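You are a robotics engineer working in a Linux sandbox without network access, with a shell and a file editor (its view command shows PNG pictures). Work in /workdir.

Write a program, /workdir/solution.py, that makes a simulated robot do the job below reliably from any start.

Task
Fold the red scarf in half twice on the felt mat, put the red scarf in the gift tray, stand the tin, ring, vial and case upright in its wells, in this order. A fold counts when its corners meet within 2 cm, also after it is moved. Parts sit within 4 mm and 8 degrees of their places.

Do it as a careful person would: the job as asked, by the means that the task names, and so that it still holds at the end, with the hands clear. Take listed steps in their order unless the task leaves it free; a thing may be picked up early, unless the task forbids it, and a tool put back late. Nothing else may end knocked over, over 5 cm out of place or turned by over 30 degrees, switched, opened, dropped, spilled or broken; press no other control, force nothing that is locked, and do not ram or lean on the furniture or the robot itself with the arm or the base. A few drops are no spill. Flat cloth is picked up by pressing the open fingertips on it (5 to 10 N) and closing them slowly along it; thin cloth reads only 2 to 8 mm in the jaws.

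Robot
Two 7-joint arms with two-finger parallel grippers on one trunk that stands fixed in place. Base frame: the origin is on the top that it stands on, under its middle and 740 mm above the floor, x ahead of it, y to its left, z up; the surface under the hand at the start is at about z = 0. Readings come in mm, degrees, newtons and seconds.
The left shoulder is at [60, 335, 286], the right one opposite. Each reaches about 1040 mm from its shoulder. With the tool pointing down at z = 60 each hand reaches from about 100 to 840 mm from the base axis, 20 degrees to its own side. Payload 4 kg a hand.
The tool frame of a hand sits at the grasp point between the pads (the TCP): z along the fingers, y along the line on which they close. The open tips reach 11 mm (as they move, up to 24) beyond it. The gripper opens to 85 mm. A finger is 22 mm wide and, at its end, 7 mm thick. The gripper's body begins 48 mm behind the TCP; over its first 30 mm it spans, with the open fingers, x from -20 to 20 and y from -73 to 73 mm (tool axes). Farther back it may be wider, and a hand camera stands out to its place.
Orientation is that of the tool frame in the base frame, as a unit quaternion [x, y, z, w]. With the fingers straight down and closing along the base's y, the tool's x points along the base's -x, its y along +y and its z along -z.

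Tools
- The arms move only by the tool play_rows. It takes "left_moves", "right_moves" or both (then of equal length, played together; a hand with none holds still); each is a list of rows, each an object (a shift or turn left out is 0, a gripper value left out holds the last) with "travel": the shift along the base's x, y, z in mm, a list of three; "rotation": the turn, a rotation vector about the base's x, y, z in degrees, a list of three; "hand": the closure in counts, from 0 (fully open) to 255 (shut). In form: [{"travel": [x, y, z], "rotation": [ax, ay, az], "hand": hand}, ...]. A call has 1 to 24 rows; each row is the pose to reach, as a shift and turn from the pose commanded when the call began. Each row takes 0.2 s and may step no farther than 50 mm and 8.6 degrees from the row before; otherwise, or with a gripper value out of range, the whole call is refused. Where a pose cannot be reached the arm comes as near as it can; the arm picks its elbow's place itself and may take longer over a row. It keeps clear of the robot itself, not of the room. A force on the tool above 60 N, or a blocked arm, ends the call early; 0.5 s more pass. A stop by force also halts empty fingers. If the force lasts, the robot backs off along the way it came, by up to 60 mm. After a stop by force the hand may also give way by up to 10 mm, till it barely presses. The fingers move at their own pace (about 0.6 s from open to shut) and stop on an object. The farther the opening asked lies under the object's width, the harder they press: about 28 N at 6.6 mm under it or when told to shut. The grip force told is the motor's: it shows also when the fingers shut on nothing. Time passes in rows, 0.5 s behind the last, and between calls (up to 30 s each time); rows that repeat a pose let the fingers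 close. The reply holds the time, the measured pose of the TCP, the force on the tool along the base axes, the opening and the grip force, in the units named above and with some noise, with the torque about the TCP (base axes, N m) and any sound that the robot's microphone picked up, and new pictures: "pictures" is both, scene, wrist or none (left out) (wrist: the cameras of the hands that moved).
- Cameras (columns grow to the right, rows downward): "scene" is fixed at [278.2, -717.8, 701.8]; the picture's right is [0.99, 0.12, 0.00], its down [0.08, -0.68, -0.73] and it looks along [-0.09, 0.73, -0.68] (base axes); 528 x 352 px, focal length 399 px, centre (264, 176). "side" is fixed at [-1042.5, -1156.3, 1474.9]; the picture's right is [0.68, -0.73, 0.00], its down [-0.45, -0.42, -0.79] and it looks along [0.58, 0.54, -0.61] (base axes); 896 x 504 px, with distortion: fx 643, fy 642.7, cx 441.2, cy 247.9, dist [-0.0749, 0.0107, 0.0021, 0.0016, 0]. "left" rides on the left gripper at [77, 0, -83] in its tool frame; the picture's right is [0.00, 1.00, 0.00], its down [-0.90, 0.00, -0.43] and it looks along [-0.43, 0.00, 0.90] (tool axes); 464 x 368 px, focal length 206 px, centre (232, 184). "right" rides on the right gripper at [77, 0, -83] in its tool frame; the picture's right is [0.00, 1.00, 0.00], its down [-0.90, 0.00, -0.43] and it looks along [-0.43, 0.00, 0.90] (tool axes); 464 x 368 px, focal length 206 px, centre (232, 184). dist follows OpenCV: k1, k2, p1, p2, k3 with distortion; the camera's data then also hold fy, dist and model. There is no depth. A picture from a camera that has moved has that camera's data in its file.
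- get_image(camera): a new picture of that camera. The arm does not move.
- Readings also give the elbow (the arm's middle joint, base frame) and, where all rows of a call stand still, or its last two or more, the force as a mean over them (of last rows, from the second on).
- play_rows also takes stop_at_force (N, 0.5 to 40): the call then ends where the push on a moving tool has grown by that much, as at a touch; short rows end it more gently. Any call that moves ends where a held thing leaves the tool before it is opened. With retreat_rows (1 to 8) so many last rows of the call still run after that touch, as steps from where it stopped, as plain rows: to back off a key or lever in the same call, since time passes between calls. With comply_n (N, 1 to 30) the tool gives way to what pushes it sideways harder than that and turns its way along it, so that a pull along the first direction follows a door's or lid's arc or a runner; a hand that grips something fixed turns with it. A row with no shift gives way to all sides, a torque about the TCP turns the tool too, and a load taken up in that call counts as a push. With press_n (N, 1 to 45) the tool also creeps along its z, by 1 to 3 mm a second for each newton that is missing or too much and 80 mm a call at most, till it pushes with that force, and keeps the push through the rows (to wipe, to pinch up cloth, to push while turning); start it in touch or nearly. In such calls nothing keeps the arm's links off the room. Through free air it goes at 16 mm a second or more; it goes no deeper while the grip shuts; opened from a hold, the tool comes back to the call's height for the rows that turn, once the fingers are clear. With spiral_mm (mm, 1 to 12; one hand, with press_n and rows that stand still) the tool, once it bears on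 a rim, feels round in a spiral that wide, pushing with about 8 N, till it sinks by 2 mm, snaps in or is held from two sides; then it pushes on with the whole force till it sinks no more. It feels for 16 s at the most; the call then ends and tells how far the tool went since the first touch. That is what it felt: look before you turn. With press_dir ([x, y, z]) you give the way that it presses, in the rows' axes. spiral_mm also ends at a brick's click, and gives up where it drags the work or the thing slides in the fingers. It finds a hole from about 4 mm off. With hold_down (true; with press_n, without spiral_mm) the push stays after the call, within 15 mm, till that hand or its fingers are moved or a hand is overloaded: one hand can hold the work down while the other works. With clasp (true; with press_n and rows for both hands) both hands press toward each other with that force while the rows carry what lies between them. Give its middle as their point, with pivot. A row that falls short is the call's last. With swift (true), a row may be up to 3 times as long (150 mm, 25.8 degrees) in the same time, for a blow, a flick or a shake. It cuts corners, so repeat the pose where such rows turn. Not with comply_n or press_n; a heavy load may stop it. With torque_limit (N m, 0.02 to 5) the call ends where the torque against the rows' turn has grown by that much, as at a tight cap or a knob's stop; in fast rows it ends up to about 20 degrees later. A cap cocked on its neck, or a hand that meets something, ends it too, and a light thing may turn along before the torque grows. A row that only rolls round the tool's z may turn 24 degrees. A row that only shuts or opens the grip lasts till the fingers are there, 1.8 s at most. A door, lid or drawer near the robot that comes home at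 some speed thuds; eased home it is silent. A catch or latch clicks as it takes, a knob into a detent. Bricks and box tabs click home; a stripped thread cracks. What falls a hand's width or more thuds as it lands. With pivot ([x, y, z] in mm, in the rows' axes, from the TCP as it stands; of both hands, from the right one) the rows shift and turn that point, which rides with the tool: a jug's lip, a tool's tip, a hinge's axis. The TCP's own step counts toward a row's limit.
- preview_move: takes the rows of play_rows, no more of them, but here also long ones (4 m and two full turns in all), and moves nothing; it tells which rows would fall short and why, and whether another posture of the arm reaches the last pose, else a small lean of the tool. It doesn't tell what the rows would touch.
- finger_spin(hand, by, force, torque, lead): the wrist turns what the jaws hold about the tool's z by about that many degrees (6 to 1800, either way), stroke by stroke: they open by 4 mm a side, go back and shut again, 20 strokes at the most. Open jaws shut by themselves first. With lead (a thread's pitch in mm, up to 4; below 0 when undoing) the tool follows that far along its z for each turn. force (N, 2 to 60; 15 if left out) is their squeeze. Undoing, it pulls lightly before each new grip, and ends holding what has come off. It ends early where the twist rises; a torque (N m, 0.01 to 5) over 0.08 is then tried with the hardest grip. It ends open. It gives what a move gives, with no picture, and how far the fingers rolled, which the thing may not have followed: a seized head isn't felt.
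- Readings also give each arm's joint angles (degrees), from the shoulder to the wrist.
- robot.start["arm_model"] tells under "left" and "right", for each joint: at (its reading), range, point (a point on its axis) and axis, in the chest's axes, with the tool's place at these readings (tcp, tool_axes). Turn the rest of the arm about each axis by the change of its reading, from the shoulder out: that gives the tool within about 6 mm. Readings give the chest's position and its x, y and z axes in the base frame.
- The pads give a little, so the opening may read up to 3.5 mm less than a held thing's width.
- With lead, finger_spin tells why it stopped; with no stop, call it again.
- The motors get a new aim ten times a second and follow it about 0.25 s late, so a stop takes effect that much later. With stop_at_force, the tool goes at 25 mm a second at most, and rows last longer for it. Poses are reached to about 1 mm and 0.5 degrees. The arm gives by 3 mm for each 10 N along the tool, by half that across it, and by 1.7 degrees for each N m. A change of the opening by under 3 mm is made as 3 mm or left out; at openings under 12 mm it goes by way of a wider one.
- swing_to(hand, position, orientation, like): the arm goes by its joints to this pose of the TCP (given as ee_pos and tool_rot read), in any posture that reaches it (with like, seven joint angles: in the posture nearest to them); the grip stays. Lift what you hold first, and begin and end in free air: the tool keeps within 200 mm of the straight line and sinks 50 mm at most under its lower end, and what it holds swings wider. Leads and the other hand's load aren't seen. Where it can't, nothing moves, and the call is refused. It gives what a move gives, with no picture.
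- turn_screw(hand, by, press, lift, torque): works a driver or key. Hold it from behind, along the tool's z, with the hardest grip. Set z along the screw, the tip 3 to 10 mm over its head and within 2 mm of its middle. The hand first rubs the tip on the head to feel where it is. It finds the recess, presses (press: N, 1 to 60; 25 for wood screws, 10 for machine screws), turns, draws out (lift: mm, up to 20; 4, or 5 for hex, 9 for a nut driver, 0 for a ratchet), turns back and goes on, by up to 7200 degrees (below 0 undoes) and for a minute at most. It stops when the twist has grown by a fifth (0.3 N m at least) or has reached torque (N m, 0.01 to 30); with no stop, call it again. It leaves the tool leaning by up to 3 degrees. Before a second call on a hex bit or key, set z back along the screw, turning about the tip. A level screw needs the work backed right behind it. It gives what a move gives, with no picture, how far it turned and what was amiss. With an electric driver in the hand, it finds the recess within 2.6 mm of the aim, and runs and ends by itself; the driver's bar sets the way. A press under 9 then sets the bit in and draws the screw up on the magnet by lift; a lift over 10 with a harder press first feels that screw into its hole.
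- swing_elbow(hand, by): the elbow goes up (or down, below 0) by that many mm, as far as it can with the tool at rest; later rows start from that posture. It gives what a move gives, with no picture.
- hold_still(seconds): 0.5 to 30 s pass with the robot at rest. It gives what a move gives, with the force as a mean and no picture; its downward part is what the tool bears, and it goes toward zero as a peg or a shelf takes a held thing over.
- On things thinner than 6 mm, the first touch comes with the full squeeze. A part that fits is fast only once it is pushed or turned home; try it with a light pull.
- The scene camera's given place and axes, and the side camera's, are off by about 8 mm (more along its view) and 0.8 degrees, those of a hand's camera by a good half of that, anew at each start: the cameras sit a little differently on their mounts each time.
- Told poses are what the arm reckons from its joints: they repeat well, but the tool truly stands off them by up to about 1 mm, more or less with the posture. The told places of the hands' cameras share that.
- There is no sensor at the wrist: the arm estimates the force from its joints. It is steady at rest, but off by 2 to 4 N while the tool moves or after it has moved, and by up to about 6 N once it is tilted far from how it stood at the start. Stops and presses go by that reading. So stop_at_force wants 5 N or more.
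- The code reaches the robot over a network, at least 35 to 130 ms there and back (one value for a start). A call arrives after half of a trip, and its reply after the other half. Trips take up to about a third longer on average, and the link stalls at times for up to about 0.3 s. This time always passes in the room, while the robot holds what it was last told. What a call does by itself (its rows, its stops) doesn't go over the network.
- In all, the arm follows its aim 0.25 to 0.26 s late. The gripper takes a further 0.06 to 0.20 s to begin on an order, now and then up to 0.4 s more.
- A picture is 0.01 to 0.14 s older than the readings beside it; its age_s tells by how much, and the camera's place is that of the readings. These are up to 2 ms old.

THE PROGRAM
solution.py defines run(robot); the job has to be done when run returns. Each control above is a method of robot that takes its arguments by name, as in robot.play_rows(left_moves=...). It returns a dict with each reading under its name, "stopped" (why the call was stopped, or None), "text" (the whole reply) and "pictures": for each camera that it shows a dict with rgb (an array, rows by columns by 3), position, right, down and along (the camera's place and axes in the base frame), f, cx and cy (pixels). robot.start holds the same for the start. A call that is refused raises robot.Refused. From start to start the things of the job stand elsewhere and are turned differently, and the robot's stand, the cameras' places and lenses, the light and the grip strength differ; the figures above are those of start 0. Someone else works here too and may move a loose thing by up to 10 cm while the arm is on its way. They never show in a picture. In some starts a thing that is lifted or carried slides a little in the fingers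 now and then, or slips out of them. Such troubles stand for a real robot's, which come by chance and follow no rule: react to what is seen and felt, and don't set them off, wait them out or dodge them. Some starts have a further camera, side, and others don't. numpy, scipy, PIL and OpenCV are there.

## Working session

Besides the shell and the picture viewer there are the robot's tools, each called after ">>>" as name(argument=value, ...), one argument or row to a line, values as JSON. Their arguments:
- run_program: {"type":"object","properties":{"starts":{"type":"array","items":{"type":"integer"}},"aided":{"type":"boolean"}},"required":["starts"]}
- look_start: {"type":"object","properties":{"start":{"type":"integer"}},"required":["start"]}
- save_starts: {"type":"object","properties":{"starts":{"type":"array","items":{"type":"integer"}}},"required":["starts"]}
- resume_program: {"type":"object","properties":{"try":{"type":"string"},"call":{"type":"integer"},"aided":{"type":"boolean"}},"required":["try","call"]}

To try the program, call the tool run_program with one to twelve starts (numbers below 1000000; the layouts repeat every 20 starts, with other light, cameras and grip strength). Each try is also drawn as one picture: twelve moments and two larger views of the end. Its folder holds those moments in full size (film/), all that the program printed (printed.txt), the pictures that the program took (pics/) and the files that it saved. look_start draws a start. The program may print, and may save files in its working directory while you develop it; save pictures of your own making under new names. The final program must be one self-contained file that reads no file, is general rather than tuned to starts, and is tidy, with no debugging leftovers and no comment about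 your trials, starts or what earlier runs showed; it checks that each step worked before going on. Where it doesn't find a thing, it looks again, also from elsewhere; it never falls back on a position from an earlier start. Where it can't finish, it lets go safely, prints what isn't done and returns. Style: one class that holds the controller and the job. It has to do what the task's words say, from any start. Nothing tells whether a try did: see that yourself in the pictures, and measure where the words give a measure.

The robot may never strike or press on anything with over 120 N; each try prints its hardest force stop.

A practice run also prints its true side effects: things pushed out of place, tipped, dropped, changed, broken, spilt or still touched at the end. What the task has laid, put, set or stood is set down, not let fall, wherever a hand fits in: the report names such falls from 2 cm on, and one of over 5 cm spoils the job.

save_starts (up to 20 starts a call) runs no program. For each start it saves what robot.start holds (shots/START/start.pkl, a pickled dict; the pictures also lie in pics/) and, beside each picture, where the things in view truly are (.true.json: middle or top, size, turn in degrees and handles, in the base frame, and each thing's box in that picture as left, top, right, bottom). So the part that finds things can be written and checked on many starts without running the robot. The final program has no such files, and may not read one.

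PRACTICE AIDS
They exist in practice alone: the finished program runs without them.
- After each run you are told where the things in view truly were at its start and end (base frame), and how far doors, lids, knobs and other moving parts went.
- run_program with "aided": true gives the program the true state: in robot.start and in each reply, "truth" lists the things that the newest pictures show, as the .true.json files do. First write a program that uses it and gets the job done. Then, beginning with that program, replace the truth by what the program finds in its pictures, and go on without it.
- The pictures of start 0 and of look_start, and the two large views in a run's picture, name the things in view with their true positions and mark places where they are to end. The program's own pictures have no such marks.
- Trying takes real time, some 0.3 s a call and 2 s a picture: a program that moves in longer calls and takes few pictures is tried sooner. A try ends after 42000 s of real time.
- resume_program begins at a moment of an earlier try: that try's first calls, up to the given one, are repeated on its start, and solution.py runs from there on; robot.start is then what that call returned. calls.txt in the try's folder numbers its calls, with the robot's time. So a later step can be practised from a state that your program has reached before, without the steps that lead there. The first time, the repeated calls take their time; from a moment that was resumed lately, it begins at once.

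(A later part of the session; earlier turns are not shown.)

```bash
cd /workdir && wc -l dev/p*.py && cat dev/p0_head.py dev/p1_motion.py
```

```text
   67 dev/p0_head.py
  187 dev/p1_motion.py
  266 dev/p2_vision.py
  275 dev/p3_cloth.py
  252 dev/p4_parts.py
   11 dev/pin.py
 1058 total
"""Fold the red scarf twice, lay it in the gift tray and stand four parts in the tray's wells.

Lengths are in mm, angles in degrees, forces in newtons, all in the base frame unless said otherwise.
A hand's yaw is 0 with its camera toward -x and its jaws closing along y; its tilt leans it toward its camera.
The pose of a thing is (x, y, z of its foot, roll, pitch, yaw).
"""
import cv2
import numpy as np
from scipy.ndimage import map_coordinates, maximum_filter
from scipy.optimize import least_squares
from scipy.spatial.transform import Rotation as Rot

SIDES = {"left": 1, "right": -1}
UP = np.array([0.0, 0.0, 1.0])
DOWN = Rot.from_quat([0, 1, 0, 0])
WRIST = 309.0                   # from the TCP back to the wrist's centre
NEAR, FAR = 258.0, 712.0        # distances of the wrist from the shoulder at which the arm works well

SCARF, MAT = 360.0, 3.5         # side of the scarf, height at which it lies
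PINCH, HALF = 164.5, 162.0      # from the scarf's middle to each hand when it pinches, and when it carries
FLIP_SLOPE = 40.0               # of the arc on which the second fold is turned over
SPAN, BIAS = 32.0, 5.0          # opening of the jaws for that pinch, and their turn against the edge
NUDGE, GATHER = 38.0, 64.0      # how far the four corners are pushed together, and the opening that takes them
ROLL = 8.0                      # lifts the inner finger clear of the cloth while the outer one pushes
DROOP = 180.0                   # length of the folded scarf as it hangs from its corners
INSERT_TOP, WELL_FLOOR = 16.0, 8.0
BAY = 147.0                     # from the row of wells to the middle of the tray's free bay
PARTS = {                       # width, height, place of the well along the row; in the order of the task
    "tin": (50.0, 25.0, 74.0),
    "ring": (32.0, 26.0, 16.5),
    "vial": (23.0, 42.0, -27.5),
    "case": (44.0, 29.0, -77.0),
}
OPEN_BY = 16.0                  # the jaws come down this much wider than the part
HOVERS = (110.0, 55.0)          # heights over the grasp from which a part is looked at
CARRY = 44.0                    # least height of a carried part's foot

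# Pictures are read in three tones: log brightness, log red over green and log blue over green.
LIGHT, RED, BLUE = np.eye(3)
CUES = {    # the tone in which a part stands out, that patch's size and height, and its ranges of red and blue
    "tin": (RED + BLUE, 20.0, 25.0, (0.04, 0.65), (-0.14, 0.22)),
    "ring": (-LIGHT, 9.0, 26.0, (0.11, 1.2), (-1.3, -0.08)),
    "vial": (-RED - 0.5 * BLUE, 8.0, 24.0, (-1.0, 0.15), (-1.5, -0.2)),
    "case": (BLUE - RED, 24.0, 22.0, (-0.8, -0.04), (0.15, 1.2)),
}
LIKELY = 0.42                   # share of a part's edges that must show from afar, to go and look closer
SURE = {"tin": 0.45, "ring": 0.7, "vial": 0.48, "case": 0.62}       # the share that must show from close by


class Job:
    """Controller and job. A step that cannot be done raises RuntimeError, which work() reports."""

    def __init__(self, robot):
        self.robot = robot
        self.now = robot.start
        self.model = {s: {k: np.array(v, float) for k, v in robot.start["arm_model"][s].items()} for s in SIDES}
        self.chest = np.array(robot.start["chest position"], float)
        self.chest_axes = np.array(robot.start["chest axes"], float).T
        self.shoulder = {s: self.chest + self.chest_axes @ (self.model[s]["point"][0] * (1, 1, 0)) for s in SIDES}
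        self.mount = {s: np.zeros(6) for s in SIDES}
        self.strength = {}
        self.scarf = {}
        self.insert = None
        self.loose = {}
        self.astray = None
        self.done = []

    # ------------------------------------------------------------------ readings and kinematics

    def call(self, name, **args):
        self.now = getattr(self.robot, name)(**args)
        return self.now

    def pos(self, side):
        return np.array(self.now[side + "_ee_pos"], float)

    def ori(self, side):
        return Rot.from_quat(self.now[side + "_tool_rot"])

    def width(self, side):
        return float(self.now[side + "_width"])

    @staticmethod
    def tool(yaw, tilt=0.0):
        return Rot.from_euler("z", yaw, degrees=True) * DOWN * Rot.from_euler("y", -tilt, degrees=True)

    @staticmethod
    def counts(width):
        return int(round(np.clip(255 * (1 - width / 85.0), 0, 255)))

    @staticmethod
    def tip(width):
        """How far the fingertips reach beyond the TCP at this opening."""
        return 24.0 - 13.0 * (width / 85.0) ** 2

    def wrist(self, side, pos, rot):
        """The wrist's centre, seen from the shoulder."""
        return pos - WRIST * rot.apply(UP) - self.shoulder[side]

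    def strain(self, side, pos, rot):
        """How far the wrist would be outside the room in which the arm works well."""
        reach = self.wrist(side, pos, rot)
        distance = np.linalg.norm(reach)
        return max(0.0, NEAR - distance, distance - FAR, 190.0 - np.linalg.norm(reach[:2]))

    def leaning(self, side, pos, yaw, toward=None):
        """The pose at pos that leans no more than its reach asks, along the arm or along the bearing given."""
        pos = np.array(pos, float)
        toward = self.bearing(pos - self.shoulder[side]) if toward is None else toward
        hinge = np.r_[self.heading(toward + 90), 0]
        turns = [Rot.from_rotvec(hinge * np.radians(lean)) * self.tool(yaw) for lean in sorted(range(-36, 37), key=abs)]
        return pos, min(turns, key=lambda rot: self.strain(side, pos, rot))

    def within(self, side, point, least, most):
        """The point, shifted along the arm until it lies between these distances from the shoulder."""
        out = point - self.shoulder[side][:2]
        return point + out * (np.clip(np.linalg.norm(out), least, most) / np.linalg.norm(out) - 1)

    def chain(self, side, joints):
        """TCP, tool axes, and a point and the axis of each joint."""
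        model = self.model[side]
        turn, shift = self.chest_axes, self.chest
        points, axes = np.empty((7, 3)), np.empty((7, 3))
        steps = Rot.from_rotvec(model["axis"] * np.radians(joints - model["at"])[:, None]).as_matrix()
        for i in range(7):
            points[i] = turn @ model["point"][i] + shift
            axes[i] = turn @ model["axis"][i]
            turn = turn @ steps[i]
            shift = points[i] - turn @ model["point"][i]
        return turn @ model["tcp"] + shift, turn @ model["tool_axes"].T, points, axes

    def posture(self, side, pos, rot):
        """Joint angles that reach a pose with the elbow up, or None."""
        model, goal = self.model[side], rot.as_matrix()
        low, high = model["range"].T + np.array([[1.5], [-1.5]])
        joints = np.array([self.bearing(self.wrist(side, pos, rot)) * np.sign(model["axis"][0][2]), 25, 0, 100, 0, 55, 0])
        _, facing, _, axes = self.chain(side, joints)
        twist = Rot.from_matrix(goal @ facing.T).as_quat()
        joints[6] = (np.degrees(2 * np.arctan2(twist[:3] @ axes[6], twist[3])) + 180) % 360 - 180
        for step in range(60):
            joints = np.clip(joints, low, high)
            tcp, facing, points, axes = self.chain(side, joints)
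            error = np.r_[(pos - tcp) / 300.0, Rot.from_matrix(goal @ facing.T).as_rotvec()]
            if step > 5 and np.abs(error).max() < 2e-3:
                return joints
            jacobian = np.vstack([np.cross(axes, tcp - points).T / 300.0, axes.T])
            inverse = jacobian.T @ np.linalg.inv(jacobian @ jacobian.T + 2e-3 * np.eye(6))
            upright = -0.3 * np.radians(joints) * (np.arange(7) == 2) * (step < 25)
            change = inverse @ error + upright - inverse @ (jacobian @ upright)
            joints = joints + np.degrees(change * min(1.0, 0.4 / max(np.abs(change).max(), 1e-9)))
        return None

    def stance(self, side, pos, rot):
        """A pose as the wrist's radius and bearing about the shoulder, height, unwrapped yaw and the hand's lean."""
        reach = self.wrist(side, pos, rot)
        _, _, z, w = (DOWN.inv() * rot).as_quat()
        bearing = self.bearing(reach)
        yaw = bearing + (-np.degrees(2 * np.arctan2(z, w)) - bearing) % 360
        lean = np.degrees((self.tool(yaw).inv() * rot).as_rotvec())
        return np.r_[np.linalg.norm(reach[:2]), bearing, pos[2], yaw, lean[:2]]

    def from_stance(self, side, stance):
        radius, bearing, z, yaw = stance[:4]
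        rot = self.tool(yaw) * Rot.from_rotvec(np.radians(np.r_[stance[4:], 0]))
        return np.r_[self.shoulder[side][:2] + radius * self.heading(bearing) + WRIST * rot.apply(UP)[:2], z], rot

    # ------------------------------------------------------------------ moving

    def rows(self, rows, **options):
        return self.call("play_rows", **{side + "_moves": r for side, r in rows.items()}, **options)

    def grip(self, sides, *widths):
        self.rows({side: [{"hand": self.counts(w)} for w in widths] for side in sides})

    def spaced(self, paths, step):
        """Rows of poses through the waypoints of each hand; a waypoint is a position or (position, rotation)."""
        last = {side: (self.pos(side), self.ori(side)) for side in paths}
        rows = []
        for waypoints in zip(*paths.values()):
            goal = {s: w if isinstance(w, tuple) else (w, last[s][1]) for s, w in zip(paths, waypoints)}
            legs = {s: (goal[s][0] - last[s][0], (goal[s][1] * last[s][1].inv()).as_rotvec()) for s in paths}
            count = max(1, *(int(np.ceil(max(np.linalg.norm(shift) / step, np.degrees(np.linalg.norm(turn)) / 8.0)))
                             for shift, turn in legs.values()))
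            rows += [{s: (last[s][0] + f * shift, Rot.from_rotvec(f * turn) * last[s][1])
                      for s, (shift, turn) in legs.items()} for f in np.arange(1, count + 1) / count]
            last = goal
        return rows

    def near(self, side, pos, rot, distance=6.0):
        return (np.linalg.norm(self.pos(side) - pos) < distance
                and np.degrees((rot * self.ori(side).inv()).magnitude()) < distance / 2)

    def follow(self, rows, grip=None, **options):
        """Plays rows of poses; tells whether the hands got through them."""
        hand = {} if grip is None else {"hand": self.counts(grip)}
        while rows:
            batch, rows = rows[:24], rows[24:]
            moves = {}
            for side in batch[0]:
                here, back = self.pos(side), self.ori(side).inv()
                moves[side] = [{"travel": (row[side][0] - here).tolist(),
                                "rotation": np.degrees((row[side][1] * back).as_rotvec()).tolist(), **hand}
                               for row in batch]
            if self.rows(moves, **options)["stopped"] or not all(self.near(s, *p, 8.0) for s, p in batch[-1].items()):
                return False
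            rows = rows and self.spaced({side: [row[side] for row in rows] for side in rows[0]}, 49.0)
        return True

    def move(self, paths, step=45.0, **options):
        return self.follow(self.spaced(paths, step), **options)

    def swing(self, side, pos, rot):
        """Goes by the joints, to an elbow-up posture where there is one."""
        like = self.posture(side, pos, rot)
        try:
            self.call("swing_to", hand=side, position=pos.tolist(), orientation=rot.as_quat().tolist(),
                      **({} if like is None else {"like": like.tolist()}))
        except self.robot.Refused:
            return False
        return self.near(side, pos, rot)

    def orbit(self, side, pos, rot, step=40.0):
        """Poses round the shoulder, the way that keeps the wrist within its reach and its range of turn."""
        start, end = self.stance(side, self.pos(side), self.ori(side)), self.stance(side, pos, rot)
        span = end - start
        length = np.linalg.norm([span[0], np.radians(span[1]) * max(start[0], end[0]), span[2]])
        count = int(max(length / step, np.linalg.norm(span[3:]) / 7.5)) + 1
        return [self.from_stance(side, start + span * (k + 1) / count) for k in range(count)]

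    def travel(self, side, pos, rot, **options):
        """Takes an empty hand through free air."""
        if self.move({side: self.orbit(side, pos, rot)}, step=48.0, **options):
            return True
        self.rise(side, 200.0)
        return (self.swing(side, np.r_[pos[:2], max(pos[2], 160.0)], rot)
                and self.move({side: [(pos, rot)]}, **options))

    def rise(self, side, z, **options):
        if self.pos(side)[2] < z - 3:
            self.move({side: [np.r_[self.pos(side)[:2], z]]}, **options)

    def view_from(self, side, point, z, yaw):
        """A view from a pose in free air, or None where the hand does not get there."""
        if self.travel(side, *self.leaning(side, np.r_[point, z], yaw), grip=85.0):
            return self.look(side)
        return None

    def park(self, side):
        """Takes a hand up and over to its own side of the scarf."""
        sign = SIDES[side]
        aside = sign * max(335.0, sign * self.scarf[side][1] + 200.0)
        if not self.travel(side, *self.leaning(side, [350.0, aside, 360.0], 180.0), grip=85.0):
            raise RuntimeError(f"the {side} hand cannot get out of the way")
```

```bash
cd /workdir && cat dev/p2_vision.py
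```

```text
    # ------------------------------------------------------------------ pictures

    @staticmethod
    def develop(picture):
        """A view: the picture's tones and the camera as the arm tells it."""
        rgb = np.asarray(picture["rgb"], np.float32)
        logs = np.log(cv2.GaussianBlur(rgb, (0, 0), 0.6) + 6)
        return {"tones": np.dstack([logs.mean(2), logs[..., 0] - logs[..., 1], logs[..., 2] - logs[..., 1]]),
                "redness": rgb[..., 0] - rgb[..., 1],
                "told": (np.array(picture["position"], float),
                         np.array([picture[k] for k in ("right", "down", "along")], float).T),
                "f": picture["f"], "centre": np.array([picture["cx"], picture["cy"]]) - 0.5}

    @staticmethod
    def mounted(view, mount):
        """The view with its camera corrected by a shift and a turn on its mount."""
        eye, axes = view["told"]
        return dict(view, eye=eye + axes @ mount[:3], axes=axes @ Rot.from_rotvec(np.radians(mount[3:])).as_matrix())

    def look(self, side):
        reply = self.rows({side: [{}]}, pictures="wrist")
        return self.mounted(self.develop(reply["pictures"][side]), self.mount[side])

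    @staticmethod
    def project(view, points):
        local = (points - view["eye"]) @ view["axes"]
        return view["f"] * local[..., :2] / np.maximum(local[..., 2:], 1e-3) + view["centre"]

    @staticmethod
    def ground(view, pixels, z):
        """Where the rays through these pixels meet the level z; rays that do not go down end far away."""
        rays = np.c_[(pixels - view["centre"]) / view["f"], np.ones(len(pixels))] @ view["axes"].T
        return view["eye"][:2] + rays[:, :2] * (z - view["eye"][2]) / np.minimum(rays[:, 2:], -1e-3)

    @staticmethod
    def sample(image, pixels):
        """Values between the pixels; NaN outside the picture."""
        if image.ndim == 3:
            return np.stack([Job.sample(image[..., k], pixels) for k in range(3)], -1)
        return map_coordinates(image, [pixels[..., 1], pixels[..., 0]], order=1, cval=np.nan)

    @staticmethod
    def heading(angle):
        return np.array([np.cos(np.radians(angle)), np.sin(np.radians(angle))])

    @staticmethod
    def bearing(vector):
        return float(np.degrees(np.arctan2(vector[1], vector[0])))

    @staticmethod
    def turned(vectors, angle):
        c, s = Job.heading(angle)
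        return np.asarray(vectors, float) @ np.array([[c, s], [-s, c]])

    # ------------------------------------------------------------------ seeing the scarf

    @staticmethod
    def cloth(view):
        """Mask of the largest red patch, with the dots of its pattern filled."""
        tones = view["tones"]
        red = ((tones[..., 1] > 0.65) & (tones[..., 2] > -0.25)).astype(np.uint8)
        red = cv2.morphologyEx(red, cv2.MORPH_CLOSE, np.ones((9, 9), np.uint8))
        patches = cv2.findContours(red, cv2.RETR_EXTERNAL, cv2.CHAIN_APPROX_NONE)[0]
        mask = np.zeros_like(red)
        if patches:
            cv2.drawContours(mask, [max(patches, key=cv2.contourArea)], 0, 1, -1)
        return mask

    def hem(self, view):
        """Pixels, to a fraction, at which the scarf borders on the mat."""
        contours = cv2.findContours(self.cloth(view), cv2.RETR_EXTERNAL, cv2.CHAIN_APPROX_NONE)[0]
        if not contours or len(contours[0]) < 40:
            return np.empty((0, 2))
        border = contours[0][:, 0].astype(float)
        along = np.roll(border, -4, 0) - np.roll(border, 4, 0)
        outward = np.c_[-along[:, 1], along[:, 0]] / np.maximum(np.linalg.norm(along, axis=1), 1e-6)[:, None]
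        probes = border[:, None] + np.arange(-3, 3.01, 0.5)[:, None] * outward[:, None]
        redness, tones = self.sample(view["redness"], probes), self.sample(view["tones"], probes)
        inner, outer = redness[:, :3].max(1), redness[:, -1]
        on_mat = ((tones[:, -1, 0] > tones[:, 0, 0] - 0.35) & (tones[:, -1, 1] < 0.25) & (tones[:, -1, 2] > -0.35)
                  & (inner - outer > 20))
        share = np.clip((redness - outer[:, None]) / np.maximum(inner - outer, 1)[:, None], 0, 1)
        return (border + (0.5 * share[:, 3:].sum(1) - 1.75)[:, None] * outward)[on_mat]

    def flat_scarf(self, views):
        """Rough middle and angle of the flat scarf, or None unless all of it shows."""
        points = np.vstack([self.ground(v, self.hem(v), MAT) for v in views]).astype(np.float32)
        if len(points) < 100:
            return None
        middle, size, angle = cv2.minAreaRect(points)
        if np.abs(np.array(size) - SCARF).max() > 30:
            return None
        return np.r_[middle, (angle + 45) % 90 - 45]

    def calibrate(self, views, square):
        """Finds the camera's mount and the scarf's square that agree best with its hem in all views."""
        hems = [self.hem(v)[::2] for v in views]

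        def misfit(x):
            points = np.vstack([self.ground(self.mounted(v, x[:6]), h, MAT) for v, h in zip(views, hems)])
            return np.r_[np.abs(self.turned(points - x[6:8], -x[8])).max(1) - x[9] / 2, x[:3] / 5, x[3:6] / 0.5]

        rough = least_squares(misfit, np.r_[np.zeros(6), square, SCARF], loss="soft_l1", f_scale=5)
        fine = least_squares(misfit, rough.x, loss="cauchy", f_scale=0.6)
        errors = np.split(np.abs(fine.fun[:-6]), np.cumsum([len(h) for h in hems])[:-1])
        return fine.x[:6], fine.x[6:9], max(np.percentile(e, 70) for e in errors if len(e))

    # ------------------------------------------------------------------ seeing rigid things
    # A thing is drawn as edge points: place, direction, and the mix of tones that rises by 1 to the right of it.

    @staticmethod
    def arc(radius, z, rise, middle=(0.0, 0.0), toward=0.0, span=360.0, count=32):
        angles = np.radians(toward + ((np.arange(count) + 0.5) / count - 0.5) * span)
        c, s = np.cos(angles), np.sin(angles)
        return np.c_[middle[0] + radius * c, middle[1] + radius * s, np.full(count, z), -s, c, np.zeros(count),
                     np.tile(rise, (count, 1))]

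    @staticmethod
    def stroke(start, end, rise, count=8):
        start, span = np.array(start, float), np.subtract(end, start)
        return np.c_[start + np.linspace(0.14, 0.86, count)[:, None] * span,
                     np.tile(np.r_[span / np.linalg.norm(span), rise], (count, 1))]

    def flanks(self, radius, height, toward, rise):
        """The two sides of an upright cylinder that is seen from this bearing; the tones rise inward."""
        flank = radius * self.heading(toward + 90)
        return np.vstack([self.stroke(np.r_[flank, height], np.r_[flank, 0], rise, 6),
                          self.stroke(np.r_[-flank, 0], np.r_[-flank, height], rise, 6)])

    def square(self, side, z, rises, middle=(0.0, 0.0)):
        corners = [np.r_[self.heading(90 * k - 45) * side / 2 ** 0.5 + middle, z] for k in range(5)]
        return np.vstack([self.stroke(a, b, rise, 10) for a, b, rise in zip(corners, corners[1:], rises)])

    def drawing(self, name, eye):
        """The edges of a thing, in its own frame, that a camera at eye sees."""
        if name == "tin":
            return np.vstack([self.arc(24.1, 25.0, -BLUE / 0.13), self.arc(20.5, 25.0, -RED / 0.08)])
        near = self.bearing(eye)
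        if name == "ring":
            return np.vstack([self.arc(10.55, 26.3, LIGHT / 0.3, count=24), self.flanks(16.2, 25, near, (RED - BLUE) / 0.1),
                              self.arc(15.2, 1.0, (BLUE - RED) / 0.15, toward=near, span=170, count=12),
                              self.arc(16.2, 25.0, (BLUE - RED) / 0.08, toward=near + 180, span=170, count=6)])
        if name == "vial":
            return np.vstack([self.arc(8.6, 31.3, (-RED - 0.2 * LIGHT) / 0.2, toward=near, span=130, count=16),
                              self.arc(9.85, 41.4, -LIGHT / 0.15, toward=near, span=170, count=12),
                              self.flanks(11.1, 30, near, -(RED + 0.2 * LIGHT) / 0.15)])
        if name == "case":
            walls = [eye[:2] @ self.heading(90 * k) > 22 + 0.05 * eye[2] for k in range(4)]
            return self.square(44.0, 29.0, [-LIGHT / 0.3 if shows else (RED - BLUE) / 0.35 for shows in walls])
        edges = [self.stroke((106, 41.4, INSERT_TOP), (-106, 41.4, INSERT_TOP), (LIGHT - RED) / 0.3, 24)]
        for part, (width, _, place) in PARTS.items():
            if part in self.done:
                seat = np.r_[place, 0, WELL_FLOOR, np.zeros(6)]
                edges.append(self.drawing(part, eye - seat[:3]) + seat)
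            elif part == self.astray:
                continue
            elif part == "case":
                edges.append(self.square(width + 2, INSERT_TOP, [LIGHT / 0.12] * 4, (place, 0)))
            else:
                edges.append(self.arc(width / 2 + 1, INSERT_TOP, LIGHT / 0.12, (place, 0)))
        return np.vstack(edges)

    @staticmethod
    def attitude(pose):
        return Rot.from_euler("zyx", pose[:2:-1], degrees=True)

    def seen_edges(self, view, name, pose):
        return self.drawing(name, self.attitude(pose).inv().apply(view["eye"] - pose[:3]))

    def imaged(self, view, edges, pose):
        """Pixels of the edge points of a thing at this pose, and the normals there."""
        turn = self.attitude(pose).as_matrix().T
        points = edges[:, :3] @ turn + pose[:3]
        pixels = self.project(view, points)
        along = self.project(view, points + 0.5 * edges[:, 3:6] @ turn) - pixels
        return pixels, np.c_[-along[:, 1], along[:, 0]] / np.maximum(np.linalg.norm(along, axis=1), 1e-9)[:, None]

    def contrast(self, view, edges, pixels, normals):
        step = self.sample(view["tones"], pixels + normals) - self.sample(view["tones"], pixels - normals)
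        return np.nan_to_num((step * edges[:, 6:]).sum(-1))

    def snap(self, view, name, pose, reach):
        """Slides a thing's drawing over the picture by up to reach pixels; gives the best pose and its support."""
        edges = self.seen_edges(view, name, pose)
        pixels, normals = self.imaged(view, edges, pose)
        grid = np.arange(-reach, reach + 0.1, max(1.0, reach / 8))
        shifts = np.stack(np.meshgrid(grid, grid), -1).reshape(-1, 2)
        support = np.clip(self.contrast(view, edges, pixels + shifts[:, None], normals), -1, 1).mean(1)
        level = pose[2] + edges[:, 2].mean()
        anchor = self.project(view, np.r_[pose[:2], level])
        place = self.ground(view, anchor + shifts[[support.argmax()]], level)[0]
        return np.r_[place, pose[2:]], support.max()

    def fit(self, views, name, pose, free=None, reaches=(4, 2)):
        """Draws a thing onto the nearest edges in the views; gives its pose and the share of it that shows."""
        pose = np.array(pose, float)
        free = list(free or ((0, 1, 5) if name in ("case", "insert") else (0, 1)))
        for reach in reaches:
            matches = []
            for view in views:
                edges = self.seen_edges(view, name, pose)
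                pixels, normals = self.imaged(view, edges, pose)
                steps = np.arange(-reach - 0.5, reach + 0.51, 0.5)
                rise = self.contrast(view, edges, pixels + steps[:, None, None] * normals, normals)
                best = (rise * np.exp(-0.5 * (steps[:, None] / reach) ** 2))[1:-1].argmax(0) + 1
                before, peak, after = (rise[best + k, np.arange(len(best))] for k in (-1, 0, 1))
                nudge = np.clip(0.25 * (after - before) / np.maximum(2 * peak - before - after, 1e-6), -0.5, 0.5)
                matches.append((view, edges, pixels + (steps[best] + nudge)[:, None] * normals, normals,
                                np.sqrt(np.clip(peak, 0, 1))))

            def misfit(change, start=pose, matches=matches):
                trial = start.copy()
                trial[free] += change
                return np.concatenate([((self.imaged(v, e, trial)[0] - found) * n).sum(1) * weight
                                       for v, e, found, n, weight in matches] + [change / 100])

            pose[free] += least_squares(misfit, np.zeros(len(free)), loss="cauchy", f_scale=reach / 5).x
        rises = [self.contrast(v, e, *self.imaged(v, e, pose)) for v, e, *_ in matches]
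        return pose, float(np.clip(np.concatenate(rises), -1, 1).mean())

    def find_insert(self, view):
        """Pose of the purple insert, its y toward the tray's bay, or None."""
        tones = view["tones"]
        purple = ((tones[..., 1] > 0.17) & (tones[..., 1] < 0.55) & (tones[..., 2] > 0.11)).astype(np.uint8)
        purple = cv2.morphologyEx(purple, cv2.MORPH_OPEN, np.ones((3, 3), np.uint8))
        for patch in cv2.findContours(purple, cv2.RETR_EXTERNAL, cv2.CHAIN_APPROX_NONE)[0]:
            points = self.ground(view, patch[:, 0].astype(float), INSERT_TOP).astype(np.float32)
            middle, size, angle = cv2.minAreaRect(points)
            if 180 < max(size) < 230 and 50 < min(size) < 100:
                angle += 90 * (size[1] > size[0])
                starts = [self.snap(view, "insert", np.r_[middle, 0, 0, 0, (a + 180) % 360 - 180], 8)[0]
                          for a in (angle, angle + 180)]
                pose, support = max((self.fit([view], "insert", p) for p in starts), key=lambda found: found[1])
                if support > 0.35:
                    return pose
        return None

    def in_tray_frame(self, point):
        return self.turned(point[:2] - self.insert[:2], -self.insert[5])

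    def on_table(self, place):
        """Whether a part could stand here: round the tray, clear of it and of the robot's posts."""
        x, y = self.in_tray_frame(place)
        return (abs(x) < 450 and -300 < y < 260 and not (abs(x) < 115 and -50 < y < 262)
                and min(np.linalg.norm(place - post[:2]) for post in (self.chest, self.shoulder["right"])) > 60)

    def blobs(self, view, name, level):
        """Places, on this level, of the patches that have a part's colour and size; the clearest first."""
        tone, size, _, reds, blues = CUES[name]
        size *= view["f"] / (view["eye"][2] - level)
        cue = (view["tones"] @ tone).astype(np.float32)
        peaks = cv2.GaussianBlur(cue, (0, 0), 0.5 * size) - cv2.GaussianBlur(cue, (0, 0), 1.2 * size)
        _, red, blue = cv2.split(cv2.GaussianBlur(view["tones"], (0, 0), 1.0))
        tinted = (reds[0] < red) & (red < reds[1]) & (blues[0] < blue) & (blue < blues[1])
        rows, columns = np.nonzero((peaks == maximum_filter(peaks, 7)) & (peaks > 0.02) & tinted)
        return self.ground(view, np.c_[columns, rows][np.argsort(-peaks[rows, columns])].astype(float), level)

    def find_part(self, view, name, allowed):
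        """Pose and support of the likeliest upright part at the places on the table that are allowed."""
        reach = round(12 * view["f"] / (view["eye"][2] - CUES[name][2]))
        yaws = range(0, 90, 10) if name == "case" else (0,)
        places = [place for place in self.blobs(view, name, CUES[name][2]) if self.on_table(place) and allowed(place)]
        starts = [self.snap(view, name, np.r_[place, 0, 0, 0, yaw], reach)
                  for place in places[:36 // len(yaws)] for yaw in yaws]
        fits = [self.fit([view], name, pose) for pose, _ in sorted(starts, key=lambda start: -start[1])[:3]]
        return max(fits, key=lambda found: found[1], default=(None, 0.0))
```

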